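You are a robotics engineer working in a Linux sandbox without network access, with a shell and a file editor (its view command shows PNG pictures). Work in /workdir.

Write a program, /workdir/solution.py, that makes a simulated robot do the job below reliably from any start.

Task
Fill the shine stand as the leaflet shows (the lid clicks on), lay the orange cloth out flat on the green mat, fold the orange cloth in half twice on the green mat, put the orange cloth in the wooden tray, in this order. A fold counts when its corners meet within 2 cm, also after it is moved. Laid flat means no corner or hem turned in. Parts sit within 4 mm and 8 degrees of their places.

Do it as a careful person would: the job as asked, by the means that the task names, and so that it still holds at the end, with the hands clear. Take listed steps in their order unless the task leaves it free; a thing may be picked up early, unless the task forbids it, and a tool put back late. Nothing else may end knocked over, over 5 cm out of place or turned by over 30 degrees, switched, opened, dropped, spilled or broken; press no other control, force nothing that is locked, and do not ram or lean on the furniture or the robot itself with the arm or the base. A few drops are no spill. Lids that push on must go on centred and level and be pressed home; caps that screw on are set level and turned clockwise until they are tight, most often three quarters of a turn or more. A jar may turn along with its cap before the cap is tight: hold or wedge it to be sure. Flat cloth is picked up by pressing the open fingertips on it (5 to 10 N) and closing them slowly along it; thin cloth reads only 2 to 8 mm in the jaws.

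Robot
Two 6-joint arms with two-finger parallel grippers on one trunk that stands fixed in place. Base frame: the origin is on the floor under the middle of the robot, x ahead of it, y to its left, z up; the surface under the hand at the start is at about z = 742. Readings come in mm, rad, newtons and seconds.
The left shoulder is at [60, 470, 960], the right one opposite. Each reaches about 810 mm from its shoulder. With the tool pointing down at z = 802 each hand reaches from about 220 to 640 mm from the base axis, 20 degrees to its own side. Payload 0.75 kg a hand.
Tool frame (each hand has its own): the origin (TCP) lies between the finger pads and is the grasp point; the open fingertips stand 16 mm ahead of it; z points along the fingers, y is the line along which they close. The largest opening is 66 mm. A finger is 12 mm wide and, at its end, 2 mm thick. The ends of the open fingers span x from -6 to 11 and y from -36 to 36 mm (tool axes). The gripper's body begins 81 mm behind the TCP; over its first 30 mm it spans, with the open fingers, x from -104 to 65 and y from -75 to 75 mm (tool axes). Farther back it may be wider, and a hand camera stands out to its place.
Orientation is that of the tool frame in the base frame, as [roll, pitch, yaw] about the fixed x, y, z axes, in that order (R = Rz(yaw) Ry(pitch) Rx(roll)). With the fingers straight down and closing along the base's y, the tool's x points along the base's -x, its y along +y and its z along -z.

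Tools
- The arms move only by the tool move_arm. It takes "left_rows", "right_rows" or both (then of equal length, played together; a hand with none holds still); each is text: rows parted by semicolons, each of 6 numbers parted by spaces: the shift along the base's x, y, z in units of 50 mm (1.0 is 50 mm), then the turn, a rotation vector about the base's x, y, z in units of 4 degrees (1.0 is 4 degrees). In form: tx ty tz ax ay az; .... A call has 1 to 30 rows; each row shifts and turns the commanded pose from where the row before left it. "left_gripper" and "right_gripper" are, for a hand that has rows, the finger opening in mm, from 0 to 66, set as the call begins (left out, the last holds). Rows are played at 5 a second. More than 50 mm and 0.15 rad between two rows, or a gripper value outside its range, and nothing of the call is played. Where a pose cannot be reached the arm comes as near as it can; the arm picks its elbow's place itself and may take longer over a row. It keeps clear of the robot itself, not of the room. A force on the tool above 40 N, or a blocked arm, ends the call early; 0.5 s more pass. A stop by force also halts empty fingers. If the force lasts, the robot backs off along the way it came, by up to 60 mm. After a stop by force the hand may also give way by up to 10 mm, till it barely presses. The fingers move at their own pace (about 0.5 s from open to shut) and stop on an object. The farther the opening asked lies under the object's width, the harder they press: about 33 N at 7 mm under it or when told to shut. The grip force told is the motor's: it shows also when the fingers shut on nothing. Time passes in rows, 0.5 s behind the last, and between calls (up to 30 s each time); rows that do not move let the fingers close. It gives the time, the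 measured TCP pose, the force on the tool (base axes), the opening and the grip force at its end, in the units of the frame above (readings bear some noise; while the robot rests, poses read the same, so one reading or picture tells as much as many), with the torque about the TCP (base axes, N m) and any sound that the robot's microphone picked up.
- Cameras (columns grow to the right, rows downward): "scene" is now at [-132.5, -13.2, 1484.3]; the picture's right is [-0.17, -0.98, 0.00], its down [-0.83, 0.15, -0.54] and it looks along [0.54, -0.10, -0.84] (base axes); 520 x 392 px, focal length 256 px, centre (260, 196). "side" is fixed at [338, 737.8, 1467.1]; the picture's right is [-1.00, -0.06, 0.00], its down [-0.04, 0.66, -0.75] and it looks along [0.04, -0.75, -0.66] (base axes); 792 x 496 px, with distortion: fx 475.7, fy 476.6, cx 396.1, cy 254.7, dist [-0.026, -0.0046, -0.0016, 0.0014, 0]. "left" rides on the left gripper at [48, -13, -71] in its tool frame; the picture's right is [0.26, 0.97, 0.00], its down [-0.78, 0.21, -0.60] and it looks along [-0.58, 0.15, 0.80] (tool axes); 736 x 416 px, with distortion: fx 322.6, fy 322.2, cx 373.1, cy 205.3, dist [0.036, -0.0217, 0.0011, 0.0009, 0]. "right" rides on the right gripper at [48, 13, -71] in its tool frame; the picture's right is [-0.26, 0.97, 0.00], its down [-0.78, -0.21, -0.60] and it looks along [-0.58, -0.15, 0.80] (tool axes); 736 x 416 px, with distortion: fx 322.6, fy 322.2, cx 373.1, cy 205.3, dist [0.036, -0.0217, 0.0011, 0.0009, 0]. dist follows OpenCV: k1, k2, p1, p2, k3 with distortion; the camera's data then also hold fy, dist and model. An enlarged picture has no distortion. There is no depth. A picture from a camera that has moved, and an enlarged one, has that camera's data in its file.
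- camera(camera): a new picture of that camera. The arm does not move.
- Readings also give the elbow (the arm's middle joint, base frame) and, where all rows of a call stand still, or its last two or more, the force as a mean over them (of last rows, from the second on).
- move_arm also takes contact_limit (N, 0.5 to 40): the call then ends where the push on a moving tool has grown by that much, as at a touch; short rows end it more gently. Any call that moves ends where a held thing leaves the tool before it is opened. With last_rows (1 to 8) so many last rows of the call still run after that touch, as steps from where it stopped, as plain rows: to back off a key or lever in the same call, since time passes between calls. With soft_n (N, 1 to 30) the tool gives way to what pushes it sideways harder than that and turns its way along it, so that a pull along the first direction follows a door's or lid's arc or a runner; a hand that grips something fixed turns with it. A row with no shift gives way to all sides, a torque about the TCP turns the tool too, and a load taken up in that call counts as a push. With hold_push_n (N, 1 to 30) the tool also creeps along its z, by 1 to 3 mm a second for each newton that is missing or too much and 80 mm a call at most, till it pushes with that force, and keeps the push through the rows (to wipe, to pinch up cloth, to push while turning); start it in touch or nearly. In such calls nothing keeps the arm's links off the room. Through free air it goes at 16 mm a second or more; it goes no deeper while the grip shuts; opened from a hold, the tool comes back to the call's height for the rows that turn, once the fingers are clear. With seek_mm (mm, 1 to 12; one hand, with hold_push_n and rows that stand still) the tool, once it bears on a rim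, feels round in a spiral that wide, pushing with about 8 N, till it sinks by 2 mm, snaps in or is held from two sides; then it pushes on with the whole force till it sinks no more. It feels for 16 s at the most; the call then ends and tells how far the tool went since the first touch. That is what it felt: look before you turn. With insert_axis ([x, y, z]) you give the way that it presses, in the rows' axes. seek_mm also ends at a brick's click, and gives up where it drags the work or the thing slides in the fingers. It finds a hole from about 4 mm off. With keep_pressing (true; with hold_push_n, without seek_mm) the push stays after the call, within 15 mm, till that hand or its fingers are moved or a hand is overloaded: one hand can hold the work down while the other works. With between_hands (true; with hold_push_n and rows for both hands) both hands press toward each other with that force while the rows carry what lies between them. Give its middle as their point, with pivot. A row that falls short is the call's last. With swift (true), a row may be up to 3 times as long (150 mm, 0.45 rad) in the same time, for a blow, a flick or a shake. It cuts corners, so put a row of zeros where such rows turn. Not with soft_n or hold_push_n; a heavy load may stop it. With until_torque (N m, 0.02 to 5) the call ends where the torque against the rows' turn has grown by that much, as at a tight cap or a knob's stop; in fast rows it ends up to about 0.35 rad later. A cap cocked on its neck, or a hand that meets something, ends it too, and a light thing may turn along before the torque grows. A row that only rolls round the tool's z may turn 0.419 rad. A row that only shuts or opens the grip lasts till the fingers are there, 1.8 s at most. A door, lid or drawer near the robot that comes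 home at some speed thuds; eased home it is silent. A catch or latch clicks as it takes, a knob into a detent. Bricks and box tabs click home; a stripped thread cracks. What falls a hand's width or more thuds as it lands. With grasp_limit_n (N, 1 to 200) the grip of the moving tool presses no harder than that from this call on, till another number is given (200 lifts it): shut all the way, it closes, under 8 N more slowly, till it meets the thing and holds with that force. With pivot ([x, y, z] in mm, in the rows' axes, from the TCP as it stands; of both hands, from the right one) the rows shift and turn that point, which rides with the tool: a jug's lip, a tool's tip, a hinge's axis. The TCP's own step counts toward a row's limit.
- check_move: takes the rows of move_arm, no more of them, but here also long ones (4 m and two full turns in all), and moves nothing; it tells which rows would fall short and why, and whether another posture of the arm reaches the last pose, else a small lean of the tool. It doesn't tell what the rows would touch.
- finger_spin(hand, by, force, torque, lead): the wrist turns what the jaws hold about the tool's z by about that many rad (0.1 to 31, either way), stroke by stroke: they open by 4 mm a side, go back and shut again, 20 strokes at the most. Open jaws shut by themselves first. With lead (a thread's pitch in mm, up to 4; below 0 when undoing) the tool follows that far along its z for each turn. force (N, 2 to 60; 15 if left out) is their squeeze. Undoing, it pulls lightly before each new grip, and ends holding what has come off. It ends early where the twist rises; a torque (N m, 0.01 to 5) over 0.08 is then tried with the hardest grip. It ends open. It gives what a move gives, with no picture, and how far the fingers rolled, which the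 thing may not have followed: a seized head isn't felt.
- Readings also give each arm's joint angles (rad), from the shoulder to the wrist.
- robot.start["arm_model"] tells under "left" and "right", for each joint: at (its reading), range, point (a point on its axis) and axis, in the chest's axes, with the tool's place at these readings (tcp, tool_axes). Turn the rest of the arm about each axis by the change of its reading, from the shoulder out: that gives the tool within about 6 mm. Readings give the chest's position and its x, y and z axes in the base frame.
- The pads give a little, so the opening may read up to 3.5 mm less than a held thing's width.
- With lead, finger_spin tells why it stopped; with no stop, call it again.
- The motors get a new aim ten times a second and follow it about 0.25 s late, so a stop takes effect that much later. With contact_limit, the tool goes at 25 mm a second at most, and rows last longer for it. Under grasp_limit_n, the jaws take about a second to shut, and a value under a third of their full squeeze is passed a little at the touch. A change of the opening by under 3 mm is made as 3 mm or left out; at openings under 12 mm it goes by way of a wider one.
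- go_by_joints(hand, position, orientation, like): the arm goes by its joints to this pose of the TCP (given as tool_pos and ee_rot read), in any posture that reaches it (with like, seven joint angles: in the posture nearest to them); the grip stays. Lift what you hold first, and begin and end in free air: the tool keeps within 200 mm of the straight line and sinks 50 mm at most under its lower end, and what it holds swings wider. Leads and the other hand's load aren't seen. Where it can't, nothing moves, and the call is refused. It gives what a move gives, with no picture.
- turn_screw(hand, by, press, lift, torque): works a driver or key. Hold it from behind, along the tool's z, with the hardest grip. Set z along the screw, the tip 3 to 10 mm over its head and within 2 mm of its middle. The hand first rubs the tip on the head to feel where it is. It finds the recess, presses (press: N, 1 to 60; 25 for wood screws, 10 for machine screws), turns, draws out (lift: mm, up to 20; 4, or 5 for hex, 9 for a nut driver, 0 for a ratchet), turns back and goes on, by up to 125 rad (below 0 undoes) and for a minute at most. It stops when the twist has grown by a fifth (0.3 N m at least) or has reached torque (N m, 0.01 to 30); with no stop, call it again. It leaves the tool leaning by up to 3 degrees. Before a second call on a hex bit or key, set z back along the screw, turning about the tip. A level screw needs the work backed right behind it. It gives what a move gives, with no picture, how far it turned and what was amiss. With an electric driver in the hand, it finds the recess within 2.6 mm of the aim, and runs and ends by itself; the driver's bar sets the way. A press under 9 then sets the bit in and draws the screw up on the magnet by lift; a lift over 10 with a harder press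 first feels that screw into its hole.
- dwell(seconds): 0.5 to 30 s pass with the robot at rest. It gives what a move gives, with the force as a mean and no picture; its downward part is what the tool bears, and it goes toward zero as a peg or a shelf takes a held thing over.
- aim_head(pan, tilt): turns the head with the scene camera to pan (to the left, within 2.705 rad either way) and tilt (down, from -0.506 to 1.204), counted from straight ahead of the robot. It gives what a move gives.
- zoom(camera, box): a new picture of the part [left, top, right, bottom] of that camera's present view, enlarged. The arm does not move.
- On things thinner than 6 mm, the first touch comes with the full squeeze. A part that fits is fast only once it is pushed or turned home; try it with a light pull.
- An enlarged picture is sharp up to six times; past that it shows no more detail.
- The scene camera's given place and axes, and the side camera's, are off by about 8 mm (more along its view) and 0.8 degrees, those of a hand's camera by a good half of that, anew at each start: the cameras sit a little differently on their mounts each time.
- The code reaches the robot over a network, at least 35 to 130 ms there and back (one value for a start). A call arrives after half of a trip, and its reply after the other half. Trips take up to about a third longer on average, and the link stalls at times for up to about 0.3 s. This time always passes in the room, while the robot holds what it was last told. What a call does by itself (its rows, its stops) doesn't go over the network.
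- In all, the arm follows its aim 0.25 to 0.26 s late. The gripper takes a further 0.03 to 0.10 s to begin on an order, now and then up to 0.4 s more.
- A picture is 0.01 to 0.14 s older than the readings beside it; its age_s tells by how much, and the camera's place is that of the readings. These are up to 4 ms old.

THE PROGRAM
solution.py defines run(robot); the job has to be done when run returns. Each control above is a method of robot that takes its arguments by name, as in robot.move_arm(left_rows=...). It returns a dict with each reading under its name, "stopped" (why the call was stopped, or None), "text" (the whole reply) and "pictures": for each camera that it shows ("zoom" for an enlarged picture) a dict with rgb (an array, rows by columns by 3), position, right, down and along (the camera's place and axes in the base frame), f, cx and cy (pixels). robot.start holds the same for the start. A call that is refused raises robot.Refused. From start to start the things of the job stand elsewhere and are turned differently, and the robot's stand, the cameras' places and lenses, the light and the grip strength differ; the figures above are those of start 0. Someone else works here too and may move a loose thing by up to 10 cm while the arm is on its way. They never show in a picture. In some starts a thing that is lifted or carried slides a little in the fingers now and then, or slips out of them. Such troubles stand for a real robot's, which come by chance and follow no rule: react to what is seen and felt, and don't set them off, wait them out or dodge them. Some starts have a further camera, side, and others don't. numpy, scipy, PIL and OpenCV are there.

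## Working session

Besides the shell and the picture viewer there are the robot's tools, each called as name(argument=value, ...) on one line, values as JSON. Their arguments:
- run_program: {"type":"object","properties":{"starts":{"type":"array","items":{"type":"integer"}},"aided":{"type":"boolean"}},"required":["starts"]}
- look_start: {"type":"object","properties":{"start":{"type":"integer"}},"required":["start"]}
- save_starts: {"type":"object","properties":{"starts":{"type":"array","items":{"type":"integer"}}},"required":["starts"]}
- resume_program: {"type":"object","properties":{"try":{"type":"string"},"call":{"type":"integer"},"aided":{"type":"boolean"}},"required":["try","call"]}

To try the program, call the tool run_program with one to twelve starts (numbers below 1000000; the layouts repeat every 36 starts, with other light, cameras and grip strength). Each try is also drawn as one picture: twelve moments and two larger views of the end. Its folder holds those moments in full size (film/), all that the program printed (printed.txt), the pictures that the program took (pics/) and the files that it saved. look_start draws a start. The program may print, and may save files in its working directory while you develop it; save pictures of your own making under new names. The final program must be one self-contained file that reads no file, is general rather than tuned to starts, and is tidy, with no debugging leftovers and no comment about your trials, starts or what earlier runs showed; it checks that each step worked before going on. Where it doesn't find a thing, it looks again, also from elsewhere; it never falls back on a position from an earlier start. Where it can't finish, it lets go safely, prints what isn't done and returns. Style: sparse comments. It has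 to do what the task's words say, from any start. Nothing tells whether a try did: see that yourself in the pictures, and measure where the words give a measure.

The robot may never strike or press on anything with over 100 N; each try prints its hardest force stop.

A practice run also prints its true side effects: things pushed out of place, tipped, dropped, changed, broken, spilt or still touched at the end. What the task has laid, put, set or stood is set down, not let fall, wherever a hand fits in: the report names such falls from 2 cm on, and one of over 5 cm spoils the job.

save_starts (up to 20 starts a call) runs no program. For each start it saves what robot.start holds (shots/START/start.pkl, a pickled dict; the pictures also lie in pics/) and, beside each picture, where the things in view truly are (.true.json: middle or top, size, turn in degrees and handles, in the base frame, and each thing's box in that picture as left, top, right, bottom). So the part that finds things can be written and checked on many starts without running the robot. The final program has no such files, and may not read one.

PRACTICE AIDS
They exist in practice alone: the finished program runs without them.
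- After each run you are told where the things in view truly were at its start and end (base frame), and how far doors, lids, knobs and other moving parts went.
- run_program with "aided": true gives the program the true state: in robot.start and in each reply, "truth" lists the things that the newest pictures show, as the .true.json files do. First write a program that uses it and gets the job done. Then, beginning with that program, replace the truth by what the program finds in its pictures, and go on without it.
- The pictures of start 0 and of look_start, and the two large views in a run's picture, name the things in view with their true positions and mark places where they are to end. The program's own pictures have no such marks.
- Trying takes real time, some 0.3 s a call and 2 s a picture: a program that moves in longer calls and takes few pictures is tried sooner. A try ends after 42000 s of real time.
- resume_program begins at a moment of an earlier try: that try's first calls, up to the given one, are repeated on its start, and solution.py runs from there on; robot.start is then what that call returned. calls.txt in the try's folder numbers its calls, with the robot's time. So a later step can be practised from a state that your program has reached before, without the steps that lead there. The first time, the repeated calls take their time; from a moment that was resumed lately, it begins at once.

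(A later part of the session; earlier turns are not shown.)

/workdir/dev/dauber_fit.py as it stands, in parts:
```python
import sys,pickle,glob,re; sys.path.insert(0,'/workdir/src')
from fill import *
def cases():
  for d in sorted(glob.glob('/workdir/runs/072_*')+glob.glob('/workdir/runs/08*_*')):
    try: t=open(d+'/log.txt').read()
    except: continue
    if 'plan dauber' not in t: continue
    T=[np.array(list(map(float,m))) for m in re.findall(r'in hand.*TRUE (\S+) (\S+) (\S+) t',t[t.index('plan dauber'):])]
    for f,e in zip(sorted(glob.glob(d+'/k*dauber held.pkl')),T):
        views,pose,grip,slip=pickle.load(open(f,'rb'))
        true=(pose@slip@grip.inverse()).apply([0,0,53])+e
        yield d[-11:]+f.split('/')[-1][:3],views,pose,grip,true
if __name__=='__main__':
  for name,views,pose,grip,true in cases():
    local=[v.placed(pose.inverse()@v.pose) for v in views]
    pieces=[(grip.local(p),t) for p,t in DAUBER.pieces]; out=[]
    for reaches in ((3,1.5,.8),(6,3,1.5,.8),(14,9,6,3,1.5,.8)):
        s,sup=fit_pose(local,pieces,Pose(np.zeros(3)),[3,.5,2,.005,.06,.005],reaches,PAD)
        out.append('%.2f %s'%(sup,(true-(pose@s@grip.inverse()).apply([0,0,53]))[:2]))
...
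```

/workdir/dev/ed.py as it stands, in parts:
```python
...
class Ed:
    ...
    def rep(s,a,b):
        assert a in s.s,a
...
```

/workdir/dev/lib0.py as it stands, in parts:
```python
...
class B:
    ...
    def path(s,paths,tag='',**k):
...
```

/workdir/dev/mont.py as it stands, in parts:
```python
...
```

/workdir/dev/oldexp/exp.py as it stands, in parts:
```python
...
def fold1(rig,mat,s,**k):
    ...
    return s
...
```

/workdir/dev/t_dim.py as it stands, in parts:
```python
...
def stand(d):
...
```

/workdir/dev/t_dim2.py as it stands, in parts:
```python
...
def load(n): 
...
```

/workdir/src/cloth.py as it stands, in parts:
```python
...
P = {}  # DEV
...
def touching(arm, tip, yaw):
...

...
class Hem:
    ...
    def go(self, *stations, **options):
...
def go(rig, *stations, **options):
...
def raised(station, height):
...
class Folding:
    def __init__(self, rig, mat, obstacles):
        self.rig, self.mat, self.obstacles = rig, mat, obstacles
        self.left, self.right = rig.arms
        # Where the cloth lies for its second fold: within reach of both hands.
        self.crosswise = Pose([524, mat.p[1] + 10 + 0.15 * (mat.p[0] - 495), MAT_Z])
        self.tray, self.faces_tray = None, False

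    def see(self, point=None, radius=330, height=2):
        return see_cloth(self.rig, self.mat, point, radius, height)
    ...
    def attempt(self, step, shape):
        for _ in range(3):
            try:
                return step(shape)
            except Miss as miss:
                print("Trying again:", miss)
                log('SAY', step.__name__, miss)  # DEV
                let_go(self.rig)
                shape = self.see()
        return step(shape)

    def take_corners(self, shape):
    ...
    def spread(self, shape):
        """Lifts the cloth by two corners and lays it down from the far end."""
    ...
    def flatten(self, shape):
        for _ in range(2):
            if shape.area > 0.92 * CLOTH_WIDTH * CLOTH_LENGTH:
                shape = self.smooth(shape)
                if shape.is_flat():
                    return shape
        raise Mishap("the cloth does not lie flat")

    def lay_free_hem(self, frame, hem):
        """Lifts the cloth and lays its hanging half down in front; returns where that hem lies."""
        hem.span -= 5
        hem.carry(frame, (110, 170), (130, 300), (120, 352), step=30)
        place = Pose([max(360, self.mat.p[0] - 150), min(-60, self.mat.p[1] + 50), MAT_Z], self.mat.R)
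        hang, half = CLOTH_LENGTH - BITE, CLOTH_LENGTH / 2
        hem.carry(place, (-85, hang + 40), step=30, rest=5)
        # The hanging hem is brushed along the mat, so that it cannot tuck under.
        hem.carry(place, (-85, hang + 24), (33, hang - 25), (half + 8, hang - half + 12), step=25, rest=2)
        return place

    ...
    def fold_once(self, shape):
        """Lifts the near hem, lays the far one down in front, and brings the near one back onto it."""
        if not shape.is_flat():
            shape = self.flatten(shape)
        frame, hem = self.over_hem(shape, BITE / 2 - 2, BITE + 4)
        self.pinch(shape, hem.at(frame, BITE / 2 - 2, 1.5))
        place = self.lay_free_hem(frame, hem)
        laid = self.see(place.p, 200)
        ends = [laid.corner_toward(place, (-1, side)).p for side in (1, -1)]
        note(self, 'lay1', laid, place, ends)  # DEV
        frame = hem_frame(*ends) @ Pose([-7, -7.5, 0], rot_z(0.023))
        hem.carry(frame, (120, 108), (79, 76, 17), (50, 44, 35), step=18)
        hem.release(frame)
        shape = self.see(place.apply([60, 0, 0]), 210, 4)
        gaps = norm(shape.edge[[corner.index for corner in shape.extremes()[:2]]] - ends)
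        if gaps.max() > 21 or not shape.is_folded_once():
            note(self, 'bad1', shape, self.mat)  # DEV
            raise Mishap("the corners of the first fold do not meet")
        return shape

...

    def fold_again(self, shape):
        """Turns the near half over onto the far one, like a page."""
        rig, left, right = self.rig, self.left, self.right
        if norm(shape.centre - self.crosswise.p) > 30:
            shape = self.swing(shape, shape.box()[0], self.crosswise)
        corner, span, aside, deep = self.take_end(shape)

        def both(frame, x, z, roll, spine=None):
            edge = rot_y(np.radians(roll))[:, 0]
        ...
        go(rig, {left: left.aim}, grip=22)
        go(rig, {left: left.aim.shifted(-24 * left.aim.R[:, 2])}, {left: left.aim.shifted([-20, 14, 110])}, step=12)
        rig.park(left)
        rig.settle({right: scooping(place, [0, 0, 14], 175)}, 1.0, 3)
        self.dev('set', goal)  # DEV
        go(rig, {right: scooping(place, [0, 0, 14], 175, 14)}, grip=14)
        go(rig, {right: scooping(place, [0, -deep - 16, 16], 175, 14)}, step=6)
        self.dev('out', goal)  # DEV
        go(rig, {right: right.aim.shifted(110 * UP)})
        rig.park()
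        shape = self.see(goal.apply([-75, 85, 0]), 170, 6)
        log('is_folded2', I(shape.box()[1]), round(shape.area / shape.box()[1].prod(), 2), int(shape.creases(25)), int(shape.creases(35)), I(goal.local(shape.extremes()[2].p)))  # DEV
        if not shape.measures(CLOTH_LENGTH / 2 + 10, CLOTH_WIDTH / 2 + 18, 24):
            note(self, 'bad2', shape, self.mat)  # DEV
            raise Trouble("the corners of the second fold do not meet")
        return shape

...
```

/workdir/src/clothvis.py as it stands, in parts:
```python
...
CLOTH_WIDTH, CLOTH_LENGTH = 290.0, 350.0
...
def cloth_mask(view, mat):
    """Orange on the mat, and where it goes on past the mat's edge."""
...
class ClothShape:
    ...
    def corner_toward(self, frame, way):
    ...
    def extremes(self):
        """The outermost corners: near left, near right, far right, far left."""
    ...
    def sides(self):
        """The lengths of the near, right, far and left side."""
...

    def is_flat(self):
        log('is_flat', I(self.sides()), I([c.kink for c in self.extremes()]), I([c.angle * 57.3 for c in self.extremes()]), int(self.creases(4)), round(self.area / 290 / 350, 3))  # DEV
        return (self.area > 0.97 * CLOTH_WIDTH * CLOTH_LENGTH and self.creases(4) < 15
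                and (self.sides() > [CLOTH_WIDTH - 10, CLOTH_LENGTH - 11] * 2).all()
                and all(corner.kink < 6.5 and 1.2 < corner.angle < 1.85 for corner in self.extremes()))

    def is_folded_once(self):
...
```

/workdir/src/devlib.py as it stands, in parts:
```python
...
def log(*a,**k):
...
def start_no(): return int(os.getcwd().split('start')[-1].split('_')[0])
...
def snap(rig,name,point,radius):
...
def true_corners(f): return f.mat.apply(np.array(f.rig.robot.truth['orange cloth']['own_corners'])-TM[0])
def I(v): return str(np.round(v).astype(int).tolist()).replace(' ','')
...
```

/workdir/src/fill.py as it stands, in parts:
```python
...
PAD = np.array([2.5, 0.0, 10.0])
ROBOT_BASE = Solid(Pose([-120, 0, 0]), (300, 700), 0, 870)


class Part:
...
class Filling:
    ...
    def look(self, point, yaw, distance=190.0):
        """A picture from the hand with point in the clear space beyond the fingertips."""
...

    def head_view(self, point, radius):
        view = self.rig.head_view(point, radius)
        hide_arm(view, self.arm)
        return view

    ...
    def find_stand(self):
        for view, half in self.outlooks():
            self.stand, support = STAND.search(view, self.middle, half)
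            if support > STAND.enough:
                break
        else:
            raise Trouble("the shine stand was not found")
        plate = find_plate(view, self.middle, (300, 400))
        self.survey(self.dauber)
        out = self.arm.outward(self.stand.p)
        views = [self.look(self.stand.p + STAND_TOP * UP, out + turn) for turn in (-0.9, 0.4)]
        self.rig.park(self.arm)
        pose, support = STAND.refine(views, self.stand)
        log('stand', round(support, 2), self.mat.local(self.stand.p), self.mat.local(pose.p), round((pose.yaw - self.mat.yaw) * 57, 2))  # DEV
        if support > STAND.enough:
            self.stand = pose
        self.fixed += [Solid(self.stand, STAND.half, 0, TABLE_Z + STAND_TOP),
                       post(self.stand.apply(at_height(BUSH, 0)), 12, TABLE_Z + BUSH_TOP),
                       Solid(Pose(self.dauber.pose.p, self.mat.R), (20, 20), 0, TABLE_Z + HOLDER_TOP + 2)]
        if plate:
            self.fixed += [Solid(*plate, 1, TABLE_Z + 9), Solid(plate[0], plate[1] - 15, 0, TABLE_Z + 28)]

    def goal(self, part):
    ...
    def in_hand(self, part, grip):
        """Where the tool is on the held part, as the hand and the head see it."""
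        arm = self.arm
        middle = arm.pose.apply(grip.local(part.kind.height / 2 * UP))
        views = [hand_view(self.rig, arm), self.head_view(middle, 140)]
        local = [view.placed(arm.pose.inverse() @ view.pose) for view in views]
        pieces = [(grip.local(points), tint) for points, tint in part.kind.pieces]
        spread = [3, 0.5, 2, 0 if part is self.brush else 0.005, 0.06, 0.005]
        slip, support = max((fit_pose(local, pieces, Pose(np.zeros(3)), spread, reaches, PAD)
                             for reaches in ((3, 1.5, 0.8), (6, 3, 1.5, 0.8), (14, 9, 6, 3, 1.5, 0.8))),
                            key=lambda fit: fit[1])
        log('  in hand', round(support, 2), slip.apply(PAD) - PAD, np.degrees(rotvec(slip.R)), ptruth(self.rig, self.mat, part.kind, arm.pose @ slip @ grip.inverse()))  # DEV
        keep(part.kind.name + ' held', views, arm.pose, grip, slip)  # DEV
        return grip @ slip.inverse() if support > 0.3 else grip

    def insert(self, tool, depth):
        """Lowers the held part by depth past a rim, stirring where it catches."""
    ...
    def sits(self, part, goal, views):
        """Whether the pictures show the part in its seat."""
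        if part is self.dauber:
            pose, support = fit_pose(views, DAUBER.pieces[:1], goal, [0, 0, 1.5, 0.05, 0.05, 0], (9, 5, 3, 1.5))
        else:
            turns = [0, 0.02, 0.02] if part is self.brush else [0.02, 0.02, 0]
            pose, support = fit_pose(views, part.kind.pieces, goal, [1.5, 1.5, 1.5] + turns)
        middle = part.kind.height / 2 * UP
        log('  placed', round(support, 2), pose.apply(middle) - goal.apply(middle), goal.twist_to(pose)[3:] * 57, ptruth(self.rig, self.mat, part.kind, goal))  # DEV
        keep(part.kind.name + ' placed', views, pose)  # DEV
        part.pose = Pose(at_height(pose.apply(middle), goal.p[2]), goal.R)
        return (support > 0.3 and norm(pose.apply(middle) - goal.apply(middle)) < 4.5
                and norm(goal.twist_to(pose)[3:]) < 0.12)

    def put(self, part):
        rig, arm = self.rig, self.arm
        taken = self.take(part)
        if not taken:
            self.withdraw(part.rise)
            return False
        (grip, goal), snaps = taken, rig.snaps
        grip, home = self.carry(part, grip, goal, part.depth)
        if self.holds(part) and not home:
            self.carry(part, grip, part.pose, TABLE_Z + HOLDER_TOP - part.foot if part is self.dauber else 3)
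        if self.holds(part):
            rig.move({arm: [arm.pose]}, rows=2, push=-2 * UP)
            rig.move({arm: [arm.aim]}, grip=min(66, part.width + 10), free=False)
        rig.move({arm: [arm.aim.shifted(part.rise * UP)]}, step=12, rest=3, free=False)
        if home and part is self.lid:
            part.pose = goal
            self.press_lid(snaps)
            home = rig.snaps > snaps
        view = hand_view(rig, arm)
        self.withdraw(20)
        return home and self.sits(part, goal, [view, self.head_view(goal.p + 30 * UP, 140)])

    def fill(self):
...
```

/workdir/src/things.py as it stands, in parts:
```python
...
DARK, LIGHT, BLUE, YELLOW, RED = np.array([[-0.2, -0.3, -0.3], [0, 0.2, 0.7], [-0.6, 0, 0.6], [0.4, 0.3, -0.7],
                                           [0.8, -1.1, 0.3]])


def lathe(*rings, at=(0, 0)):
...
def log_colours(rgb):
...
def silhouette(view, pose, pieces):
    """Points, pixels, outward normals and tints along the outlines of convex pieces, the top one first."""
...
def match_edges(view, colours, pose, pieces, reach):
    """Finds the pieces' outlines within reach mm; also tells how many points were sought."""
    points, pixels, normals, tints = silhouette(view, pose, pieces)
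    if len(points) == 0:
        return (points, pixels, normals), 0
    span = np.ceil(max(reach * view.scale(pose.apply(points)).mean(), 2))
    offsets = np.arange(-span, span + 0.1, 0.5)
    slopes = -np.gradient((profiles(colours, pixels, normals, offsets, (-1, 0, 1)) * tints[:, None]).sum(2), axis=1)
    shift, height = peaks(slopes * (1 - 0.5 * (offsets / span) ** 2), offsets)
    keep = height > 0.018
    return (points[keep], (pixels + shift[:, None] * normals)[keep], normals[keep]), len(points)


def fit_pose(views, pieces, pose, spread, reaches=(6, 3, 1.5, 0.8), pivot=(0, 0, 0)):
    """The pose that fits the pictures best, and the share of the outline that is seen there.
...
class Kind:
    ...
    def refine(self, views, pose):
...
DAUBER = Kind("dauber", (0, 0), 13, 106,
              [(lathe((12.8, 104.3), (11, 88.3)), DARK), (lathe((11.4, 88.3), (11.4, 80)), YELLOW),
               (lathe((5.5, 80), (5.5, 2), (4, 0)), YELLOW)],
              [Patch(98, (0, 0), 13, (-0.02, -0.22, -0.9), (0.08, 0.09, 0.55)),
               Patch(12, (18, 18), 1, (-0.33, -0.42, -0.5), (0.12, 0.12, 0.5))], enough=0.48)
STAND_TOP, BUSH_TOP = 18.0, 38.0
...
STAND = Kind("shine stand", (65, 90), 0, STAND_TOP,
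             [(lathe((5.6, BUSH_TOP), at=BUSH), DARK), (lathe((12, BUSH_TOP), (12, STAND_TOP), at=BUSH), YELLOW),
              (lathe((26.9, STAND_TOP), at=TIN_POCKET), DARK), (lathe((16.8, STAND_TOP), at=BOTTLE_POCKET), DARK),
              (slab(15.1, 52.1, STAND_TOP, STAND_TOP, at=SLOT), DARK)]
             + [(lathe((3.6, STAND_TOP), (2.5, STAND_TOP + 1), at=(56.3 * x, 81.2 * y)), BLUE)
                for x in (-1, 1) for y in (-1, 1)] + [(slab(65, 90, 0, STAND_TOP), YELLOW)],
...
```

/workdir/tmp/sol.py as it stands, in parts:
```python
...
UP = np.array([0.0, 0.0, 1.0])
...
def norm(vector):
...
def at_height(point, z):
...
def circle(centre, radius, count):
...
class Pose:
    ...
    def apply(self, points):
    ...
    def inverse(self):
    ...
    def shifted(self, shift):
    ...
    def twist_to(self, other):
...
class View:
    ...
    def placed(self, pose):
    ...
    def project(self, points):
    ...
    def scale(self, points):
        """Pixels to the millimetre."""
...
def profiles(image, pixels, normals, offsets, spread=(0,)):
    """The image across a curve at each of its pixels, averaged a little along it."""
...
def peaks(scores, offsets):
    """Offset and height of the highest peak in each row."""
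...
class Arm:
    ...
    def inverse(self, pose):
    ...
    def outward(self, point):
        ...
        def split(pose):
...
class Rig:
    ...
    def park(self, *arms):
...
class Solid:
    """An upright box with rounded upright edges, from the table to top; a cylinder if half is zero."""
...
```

```bash
cd /workdir; cat > tmp/z.py <<'EOF'
import sys; sys.path.insert(0,'/workdir/dev')
from dauber_fit import *
cols=[]
for name,views,pose,grip,true in cases():
    if name[-5:] not in('73k14','79k14','81k14','77k14'): continue
    P0=pose@grip.inverse(); col=[]
    for v in views:
        (pts,px,n),_=match_edges(v,log_colours(v.rgb),P0,DAUBER.pieces,3)
        c=v.project(P0.apply([0,0,60])); r=85; k=380/(2*r); o=np.round(c-r).astype(int)
        im=cv2.resize(v.rgb[max(o[1],0):max(o[1],0)+2*r,o[0]:o[0]+2*r],(380,380),interpolation=cv2.INTER_CUBIC); o[1]=max(o[1],0)
        for p in silhouette(v,P0,DAUBER.pieces)[1]: cv2.circle(im,tuple(np.int32((p-o+.5)*k)),1,(0,0,255),-1)
        for p in px: cv2.circle(im,tuple(np.int32((p-o+.5)*k)),1,(255,0,0),-1)
        col.append(im)
    cols.append(np.vstack(col))
cv2.imwrite('/workdir/tmp/v.png',np.hstack(cols)[...,::-1])
EOF
cd tmp; python3 z.py
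```

```text
(no output)
```

View /workdir/tmp/v.png

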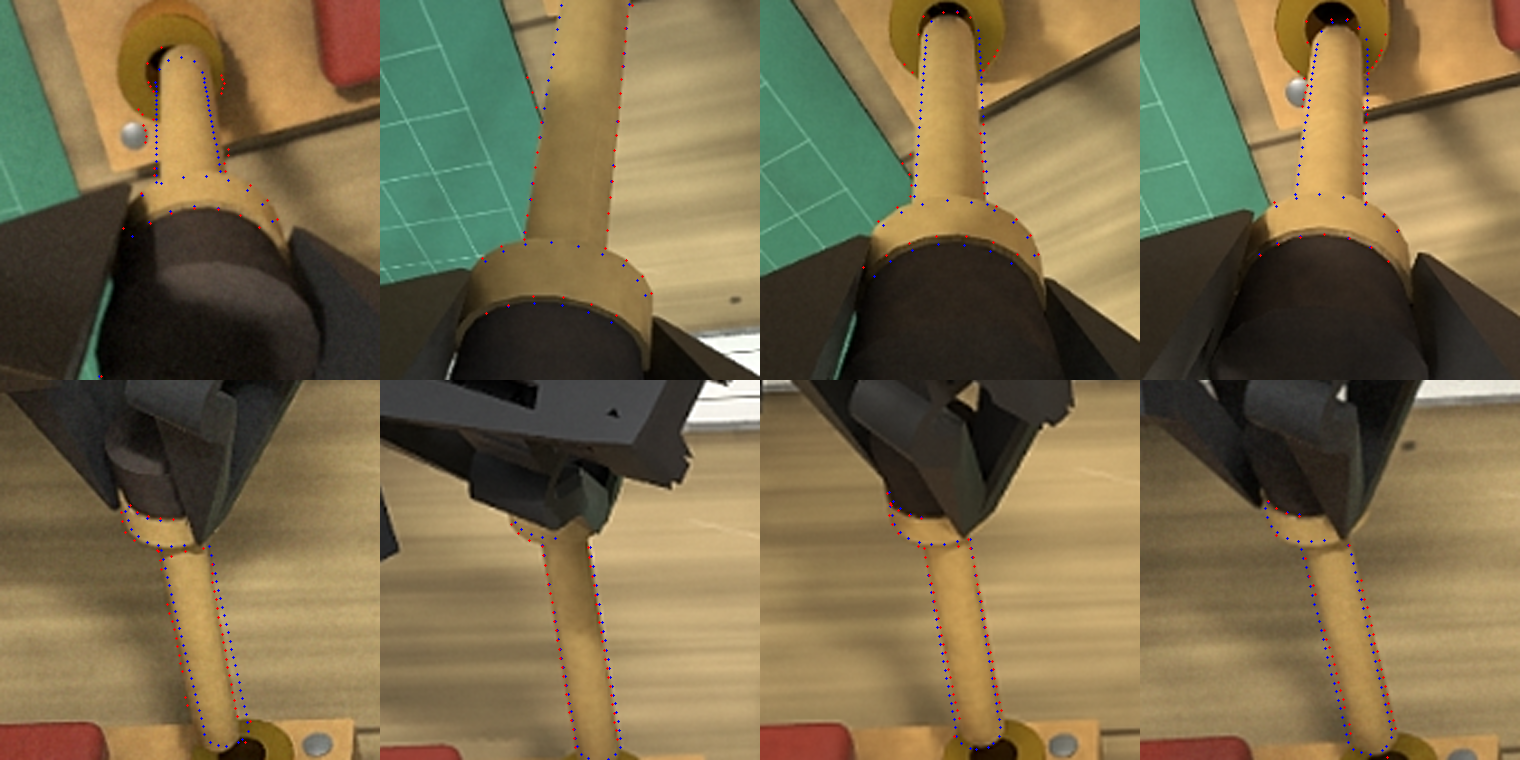

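```bash
cd /workdir; cat > tmp/z.py <<'EOF'
import sys; sys.path.insert(0,'/workdir/dev')
from dauber_fit import *
import things
def match_edges(view, colours, pose, pieces, reach):
    points, pixels, normals, tints = silhouette(view, pose, pieces)
    if len(points) == 0:
        return (points, pixels, normals), 0
    span = np.ceil(max(reach * view.scale(pose.apply(points)).mean(), 2))
    offsets = np.arange(-span, span + 0.1, 0.5)
    changes = -np.gradient(profiles(colours, pixels, normals, offsets, (-1, 0, 1)), axis=1)
    slopes = np.where(tints.any(1)[:, None], (changes * tints[:, None]).sum(2), K*np.minimum(norm(changes),0.1+0.1*norm(changes)))
    shift, height = peaks(slopes * (1 - 0.5 * (offsets / span) ** 2), offsets)
    keep = height > 0.018
    return (points[keep], (pixels + shift[:, None] * normals)[keep], normals[keep]), len(points)
things.match_edges=match_edges
C=list(cases())
for anyt,K,rx in ((0,0,.005),(0,0,.03),(1,.5,.005),(1,.5,.03),(1,.3,.03),(1,.8,.03)):
  E=[]
  for name,views,pose,grip,true in C:
    local=[v.placed(pose.inverse()@v.pose) for v in views]
    pieces=[(grip.local(p),t*(not(anyt and i>0))) for i,(p,t) in enumerate(DAUBER.pieces)]
    s,sup=max((fit_pose(local,pieces,Pose(np.zeros(3)),[3,.5,2,rx,.06,.005],r,PAD) for r in ((3,1.5,.8),(6,3,1.5,.8),(14,9,6,3,1.5,.8))),key=lambda f:f[1])
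    E.append((norm((true-(pose@s@grip.inverse()).apply([0,0,53]))[:2]),sup))
  E=np.array(E); print(anyt,K,rx,'mean %.2f sup %.2f'%tuple(E.mean(0)),E[:,0])
EOF
cd tmp; python3 z.py
```

```text
0 0 0.005 mean 1.42 sup 0.65 [0.8 0.2 1.1 0.2 0.5 3.4 4.6 3.2 0.6 0.6 1.7 1.2 0.7 0.4 3.4 4.4 4.9 4.2 0.1 1.  0.3 0.2 1.2 1.1 0.9 0.3 0.3 0.1 0.8 0.7 0.9]
0 0 0.03 mean 1.64 sup 0.65 [ 0.8  0.2  1.1  0.2  0.5  0.2  4.6  3.3  0.6  0.6  1.7  1.1  0.7  0.4  3.5  5.5  4.9 12.9  0.1  1.   0.3  0.2  1.2  1.1  0.9  0.3  0.3  0.2  0.8  0.6  1. ]
1 0.5 0.005 mean 0.95 sup 0.83 [0.7 0.2 1.1 0.2 0.3 0.5 6.5 5.  2.5 0.6 0.3 0.3 0.8 0.4 0.8 0.4 0.1 0.9 0.3 0.2 0.3 0.9 0.8 1.1 0.6 0.3 0.3 1.  0.6 0.6 0.8]
1 0.5 0.03 mean 0.96 sup 0.83 [0.7 0.3 1.1 0.2 0.3 0.5 6.6 5.1 2.6 0.6 0.3 0.4 0.8 0.4 0.8 0.4 0.1 0.9 0.3 0.2 0.3 0.8 0.8 1.1 0.6 0.3 0.4 1.  0.5 0.6 0.8]
1 0.3 0.03 mean 1.27 sup 0.71 [0.7 0.2 1.1 0.2 0.3 0.5 6.6 5.2 7.7 0.6 0.3 0.5 0.8 0.4 0.7 0.4 0.1 4.7 0.3 0.2 0.4 0.8 0.9 1.1 0.7 0.3 0.4 1.  0.6 0.6 0.8]
1 0.8 0.03 mean 1.00 sup 0.90 [0.7 0.3 1.1 0.2 0.3 0.4 6.5 1.1 8.  0.7 0.4 0.3 0.7 0.4 0.8 0.4 0.4 0.9 0.3 0.2 0.3 0.8 0.8 1.  0.6 0.3 0.3 1.  0.5 0.6 0.8]
```

```bash
cd /workdir; cat > dev/f1check.py <<'EOF'
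import sys,pickle,glob,re; sys.path.insert(0,'/workdir/src')
from cloth import *
for d in sorted(sum([glob.glob('/workdir/runs/%s_*'%r) for r in sys.argv[1:]],[])):
    a,b=sorted(glob.glob(d+'/k*lay1.pkl')),sorted(glob.glob(d+'/k*fold1.pkl'))
    if not a or not b: continue
    v,mat,place,c=pickle.load(open(a[-1],'rb')); laid=ClothShape(v,cloth_mask(v,mat)); ends=[laid.corner_toward(place,(-1,s)).p for s in (1,-1)]
    v,mat,_,c1=pickle.load(open(b[-1],'rb')); s=ClothShape(v,cloth_mask(v,mat),MAT_Z+4)
    g=s.edge[[k.index for k in s.extremes()[:2]]]-ends
    print(d.split('/')[-1],'gaps',I(g[:,:2]),'sides',I(s.sides()),'true',I([(c1[3]-c1[0])[:2],(c1[2]-c1[1])[:2]]),'moved',I((c1-c)[:2,:2]))
EOF
cd tmp; python3 ../dev/f1check.py 077 079 080
```

```text
077_start1 gaps [[-5,0],[-5,-5]] sides [301,180,304,178] true [[4,-2],[-6,-5]] moved [[-5,1],[3,-1]]
077_start12 gaps [[-9,-1],[-4,1]] sides [295,181,305,179] true [[10,2],[-9,0]] moved [[-9,1],[5,-1]]
077_start15 gaps [[-5,0],[-3,-3]] sides [300,178,303,178] true [[5,-4],[-6,-1]] moved [[-4,2],[3,-3]]
077_start2 gaps [[-3,-1],[0,-7]] sides [302,177,303,178] true [[-1,-6],[-4,-6]] moved [[-1,1],[4,-2]]
077_start3 gaps [[-10,-1],[-3,-3]] sides [296,180,304,177] true [[6,1],[-8,-1]] moved [[-11,1],[6,-2]]
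077_start5 gaps [[-3,0],[-4,-7]] sides [303,182,305,179] true [[-2,-4],[-4,-8]] moved [[-3,1],[2,0]]
077_start7 gaps [[-9,-1],[-2,-1]] sides [298,179,304,176] true [[6,-1],[-5,0]] moved [[-8,1],[5,-3]]
077_start8 gaps [[-6,-1],[-6,-4]] sides [299,184,304,176] true [[6,0],[-9,-3]] moved [[-6,1],[3,-1]]
079_start0 gaps [[-5,-1],[1,-10]] sides [304,179,301,178] true [[-1,-6],[-3,-9]] moved [[-4,0],[5,-2]]
079_start1 gaps [[-4,-1],[-1,-8]] sides [302,178,303,177] true [[6,-5],[-2,-7]] moved [[-5,1],[3,-2]]
079_start10 gaps [[-5,-1],[-2,-8]] sides [300,181,303,178] true [[3,-4],[-4,-8]] moved [[-4,0],[3,-2]]
079_start12 gaps [[-5,0],[-2,-7]] sides [301,180,306,179] true [[5,-5],[-5,-5]] moved [[-6,2],[4,-3]]
079_start16 gaps [[-2,0],[0,-7]] sides [303,181,303,179] true [[4,-5],[-3,-7]] moved [[-2,1],[5,-2]]
079_start17 gaps [[-4,-1],[0,-9]] sides [304,181,304,178] true [[0,-8],[-1,-9]] moved [[-4,0],[2,-1]]
079_start2 gaps [[-3,-1],[3,-8]] sides [306,178,303,178] true [[3,-8],[0,-7]] moved [[-3,1],[3,-2]]
079_start5 gaps [[-5,1],[0,-8]] sides [302,181,296,178] true [[5,-3],[-4,-8]] moved [[-4,2],[5,-2]]
079_start7 gaps [[-3,0],[5,-9]] sides [305,176,303,177] true [[6,-9],[4,-8]] moved [[-3,1],[2,-2]]
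079_start8 gaps [[-3,0],[-1,-8]] sides [304,182,304,178] true [[-1,-8],[-3,-7]] moved [[-3,1],[2,-1]]
080_start72 gaps [[-5,-1],[-1,-9]] sides [302,180,303,177] true [[0,-5],[-2,-9]] moved [[-4,1],[2,-1]]
080_start77 gaps [[-8,-1],[-1,-8]] sides [298,182,302,175] true [[5,-1],[-6,-7]] moved [[-7,0],[5,-2]]
080_start78 gaps [[-6,-1],[-2,-10]] sides [302,181,303,177] true [[1,-2],[-3,-8]] moved [[-7,1],[2,-2]]
080_start80 gaps [[-9,0],[3,-9]] sides [304,179,305,176] true [[6,-4],[0,-8]] moved [[-9,1],[3,-1]]
080_start81 gaps [[-7,-1],[0,-11]] sides [302,180,302,177] true [[3,-3],[-3,-10]] moved [[-8,0],[4,-2]]
080_start84 gaps [[-9,-1],[-17,-4]] sides [296,187,305,176] true [[-1,-2],[-22,-4]] moved [[-8,1],[6,-2]]
080_start85 gaps [[-4,1],[-2,-6]] sides [301,183,304,178] true [[5,-3],[-6,-5]] moved [[-3,2],[5,-2]]
080_start86 gaps [[-4,-1],[0,-10]] sides [304,180,303,179] true [[-2,-8],[-2,-10]] moved [[-3,1],[2,-2]]
080_start87 gaps [[-3,-1],[0,-8]] sides [300,179,304,177] true [[1,-5],[-2,-6]] moved [[-2,1],[3,-3]]
080_start88 gaps [[-6,-1],[0,-8]] sides [302,180,302,178] true [[8,-3],[-2,-6]] moved [[-5,0],[4,-2]]
```

```bash
cd /workdir; for d in runs/079_* runs/080_*; do echo -n "${d#runs/} "; grep -hE "RESULT (f2|face|stow)" $d/log.txt | sed 's/RESULT//; /stow/s/\[\[.*//' | tr '\n' ' '; echo; done; python3 dev/mont.py 4 380 runs/080_start{87,88,86,81}/v_fold2.png runs/080_start{87,88,86,81}/v_tray.png
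```

```text
079_start0  f2 xy 13 3d 15 [[3,2,12],[-7,4,1],[-1,-3,1],[-2,10,8]]  face xy 14 3d 15  stow xy 15 3d 16  
079_start1  f2 xy 10 3d 15 [[2,-2,12],[-5,5,1],[-2,-4,1],[-3,3,9]]  face xy 10 3d 14  stow xy 12 3d 13  
079_start10  f2 xy 11 3d 16 [[0,-2,13],[-6,7,1],[-1,-3,1],[-5,6,8]]  face xy 12 3d 15  stow xy 12 3d 13  
079_start12  f2 xy 14 3d 17 [[-2,-3,10],[-1,11,1],[-1,-3,1],[-5,2,8]]  face xy 14 3d 16  stow xy 16 3d 18  
079_start16  f2 xy 11 3d 14 [[-1,0,12],[-4,8,1],[0,-2,1],[-6,3,9]]  face xy 11 3d 12  stow xy 11 3d 13  
079_start17  f2 xy 13 3d 16 [[-1,-1,13],[-8,3,1],[0,-3,1],[-10,5,10]]  face xy 14 3d 15  stow xy 10 3d 10  
079_start2  f2 xy 11 3d 16 [[5,1,13],[-6,2,1],[-1,-3,1],[-3,6,10]]  face xy 13 3d 16  stow xy 11 3d 13  
079_start5  f2 xy 11 3d 14 [[1,-2,10],[-7,5,1],[-2,-4,1],[-1,4,9]]  face xy 12 3d 14  stow xy 13 3d 14  
079_start7  f2 xy 18 3d 21 [[1,-2,13],[-16,-7,1],[-8,-7,1],[-8,5,11]]  face xy 18 3d 20  stow xy 16 3d 16  
079_start8  f2 xy 8 3d 17 [[-2,-2,17],[-7,3,1],[-1,-3,1],[-8,1,8]]  face xy 9 3d 16  stow xy 9 3d 11  
080_start72  f2 xy 12 3d 16 [[5,3,12],[-7,5,1],[-1,-3,1],[-5,7,10]]  face xy 13 3d 16  stow xy 11 3d 14  
080_start73 
080_start77  f2 xy 12 3d 15 [[0,-3,10],[-5,8,1],[-2,-3,1],[-5,5,7]]  face xy 12 3d 14  stow xy 12 3d 14  
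080_start78  f2 xy 11 3d 14 [[-2,-4,11],[-5,6,1],[-1,-4,1],[-6,2,8]]  face xy 12 3d 15  stow xy 15 3d 16  
080_start79 
080_start80  f2 xy 13 3d 15 [[-2,-3,12],[-10,2,1],[-4,-5,1],[-6,8,8]]  face xy 13 3d 15  stow xy 15 3d 15  
080_start81  f2 xy 11 3d 15 [[1,-2,11],[-6,6,1],[-2,-4,1],[-6,6,8]]  face xy 11 3d 14  stow xy 12 3d 13  
080_start84  f2 xy 25 3d 26 [[8,7,9],[3,23,1],[3,-2,1],[1,1,15]]  face xy 25 3d 26  stow xy 24 3d 25  
080_start85  f2 xy 11 3d 15 [[-2,-3,11],[-3,8,1],[-1,-3,1],[-3,6,8]]  face xy 12 3d 14  stow xy 14 3d 16  
080_start86  f2 xy 11 3d 18 [[-3,-1,16],[-10,4,1],[-3,-3,1],[-12,3,12]]  face xy 10 3d 15  stow xy 9 3d 11  
080_start87  f2 xy 13 3d 20 [[6,-1,17],[-5,5,1],[-1,-4,1],[-2,4,12]]  face xy 14 3d 19  stow xy 13 3d 16  
080_start88  f2 xy 10 3d 20 [[0,-3,18],[-4,6,1],[-1,-3,1],[-3,1,13]]  face xy 11 3d 17  stow xy 14 3d 16  
```

View /workdir/tmp/v.png

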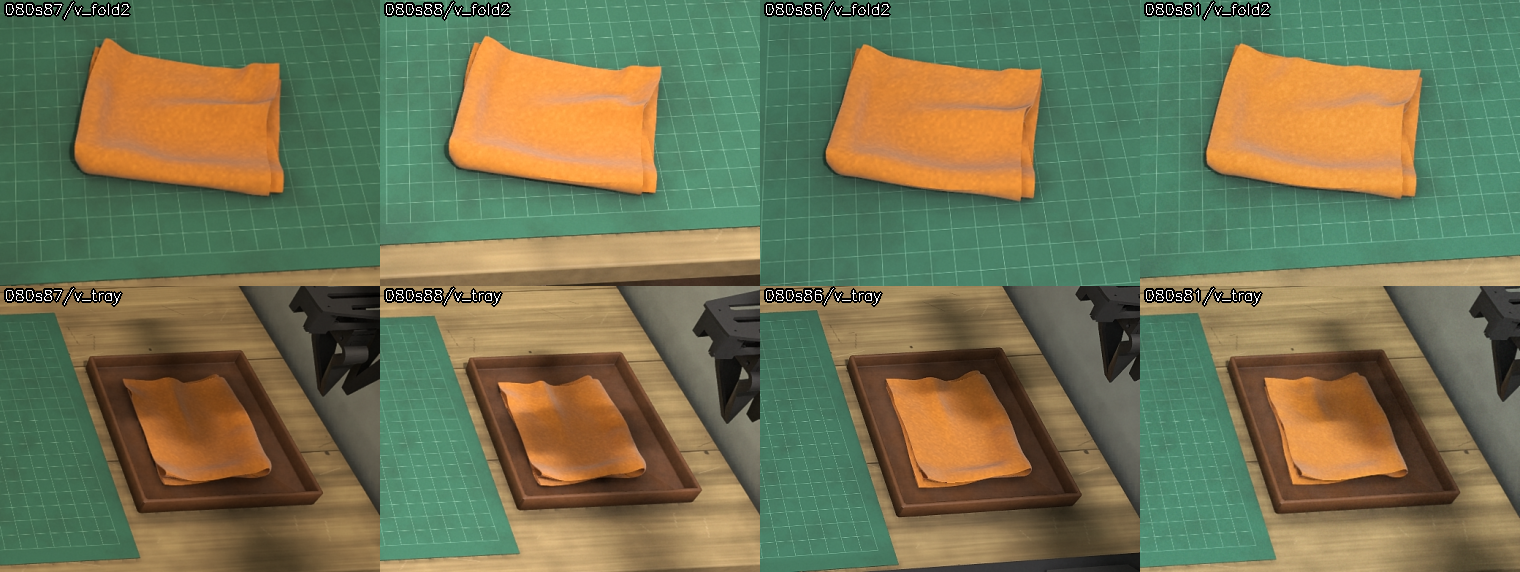

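```bash
cd /workdir; PYTHONPATH=dev python3 - <<'EOF'
from ed import Ed
with Ed('src/things.py') as e:
    e.rep("""                                           [0.8, -1.1, 0.3]])
""","""                                           [0.8, -1.1, 0.3]])
ANY_EDGE = np.zeros(3)
""")
    e.rep("""    slopes = -np.gradient((profiles(colours, pixels, normals, offsets, (-1, 0, 1)) * tints[:, None]).sum(2), axis=1)
""","""    changes = -np.gradient(profiles(colours, pixels, normals, offsets, (-1, 0, 1)), axis=1)
    unsigned = 0.55 * np.minimum(norm(changes), 0.1 + 0.1 * norm(changes))
    slopes = np.where(tints.any(1)[:, None], (changes * tints[:, None]).sum(2), unsigned)
""")
with Ed('src/fill.py') as e:
    e.rep("""        pieces = [(grip.local(points), tint) for points, tint in part.kind.pieces]
""","""        # The dauber's wooden shaft hangs before wood and brass.
        pieces = [(grip.local(points), ANY_EDGE if part is self.dauber and tint is YELLOW else tint)
                  for points, tint in part.kind.pieces]
""")
    e.rep("""        part.pose = Pose(at_height(pose.apply(middle), goal.p[2]), goal.R)
        return (support > 0.3 and norm(pose.apply(middle) - goal.apply(middle)) < 4.5
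                and norm(goal.twist_to(pose)[3:]) < 0.12)
""","""        part.pose = Pose(at_height(pose.apply(middle), goal.p[2]), goal.R)
        return (support > 0.3 and norm(pose.apply(middle) - goal.apply(middle)) < 5
                and norm(goal.twist_to(pose)[3:]) < 0.12)

    def checked(self, part, goal, view):
        \"\"\"Whether the part is in its seat; in doubt it is looked at from two more sides.\"\"\"
        if self.sits(part, goal, [view, self.head_view(goal.p + 30 * UP, 140)]) and not P.get('doubt'): return True  # DEV
        overview = self.head_view(goal.p + 30 * UP, 140)
        if self.sits(part, goal, [view, overview]):
            if not P.get('doubt'): return True  # DEV
            return True
        return self.sits(part, goal, self.close_views(goal.p + part.kind.height * UP) + [overview])
""".replace("""        if self.sits(part, goal, [view, self.head_view(goal.p + 30 * UP, 140)]) and not P.get('doubt'): return True  # DEV
""","").replace("""            if not P.get('doubt'): return True  # DEV
""","""            if DOUBT: log('  DOUBT', self.sits(part, goal, self.close_views(goal.p + part.kind.height * UP) + [overview]))  # DEV
"""))
    e.rep("""ROBOT_BASE = Solid(Pose([-120, 0, 0]), (300, 700), 0, 870)
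""","""ROBOT_BASE = Solid(Pose([-120, 0, 0]), (300, 700), 0, 870)
DOUBT = []  # DEV
""")
    e.rep("""        out = self.arm.outward(self.stand.p)
        views = [self.look(self.stand.p + STAND_TOP * UP, out + turn) for turn in (-0.9, 0.4)]
        self.rig.park(self.arm)
        pose, support = STAND.refine(views, self.stand)
""","""        pose, support = STAND.refine(self.close_views(self.stand.p + STAND_TOP * UP), self.stand)
""")
    e.rep("""    def head_view(self, point, radius):
        view = self.rig""","""    def close_views(self, point):
        views = [self.look(point, self.arm.outward(point) + turn) for turn in (-0.9, 0.4)]
        self.rig.park(self.arm)
        return views

    def head_view(self, point, radius):
        view = self.rig""")
    e.rep("""        return home and self.sits(part, goal, [view, self.head_view(goal.p + 30 * UP, 140)])
""","""        return home and self.checked(part, goal, view)
""")
with Ed('src/clothvis.py') as e:
    e.rep("def is_flat(self):","def is_flat(self, leeway):")
    e.rep("[CLOTH_WIDTH - 10, CLOTH_LENGTH - 11] * 2).all()","[CLOTH_WIDTH - 10 - leeway, CLOTH_LENGTH - 11 - leeway] * 2).all()")
    e.rep("""                and all(corner.kink < 6.5 and 1.2 < corner.angle < 1.85 for corner in self.extremes()))
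""","""                and all(corner.kink < 6.5 + leeway and 1.2 < corner.angle < 1.85 + leeway / 16
                        for corner in self.extremes()))
""")
with Ed('src/cloth.py') as e:
    e.rep("shape.is_flat()","shape.is_flat(self.leeway)")
    e.rep("""        self.tray, self.faces_tray = None, False
""","""        self.tray, self.faces_tray = None, False
        self.leeway = 0.0  # for small flaws that outlast turning the cloth over
""")
    e.rep("gaps.max() > 21","gaps.max() > 15.5 + self.leeway")
    e.rep("""            try:
                shape = self.see()
                afresh""","""            self.leeway = 6.0 * (round_ >= 2)
            try:
                shape = self.see()
                afresh""")
    e.rep("self.mat.p[0] - 150)","self.mat.p[0] - 140)")
    e.rep("""        go(rig, {right: right.aim.shifted(110 * UP)})
        rig.park()
        shape = self.see(goal""","""        go(rig, {right: right.aim.shifted(110 * UP)})
        if P.get('pat'): snap(rig, 'unpat', goal.apply([-75, 85, 0]), 170); log('RESULT unpat', spread(true_corners(self), 2), I(goal.local(true_corners(self)))); self.pat(goal.apply([-P['pat'], 14, 5]))  # DEV
        rig.park()
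        shape = self.see(goal""")
    e.rep("""    def fold_again(self, shape):""","""    def pat(self, spot):  # DEV
        station = {self.right: touching(self.right, spot, self.right.outward(spot))}  # DEV
        go(self.rig, raised(station, 70), raised(station, 16), grip=0)  # DEV
        go(self.rig, station, step=5, free=False); go(self.rig, station, rows=2, push=-5 * UP)  # DEV
        go(self.rig, raised(station, 20), raised(station, 110), step=20)  # DEV
    def fold_again(self, shape):""")
EOF
python3 dev/build.py tmp/sol.py; python3 dev/lint.py tmp/sol.py
cat > solution.py <<'EOF'
import sys; sys.path.insert(0,'/workdir/src')
from main import *
n=start_no()
P['pat']=(0,12,24)[n%3]
if n in (74,75,76,120): DOUBT.append(1)
EOF
cd tmp; python3 ../dev/dry.py "mx=[545],my=[-200]" | grep -v "right singular 0...$"
```

```text
undefined set() lines 2006
MAT 545 -200
line  394  right singular 0.20  right step 0.41
```

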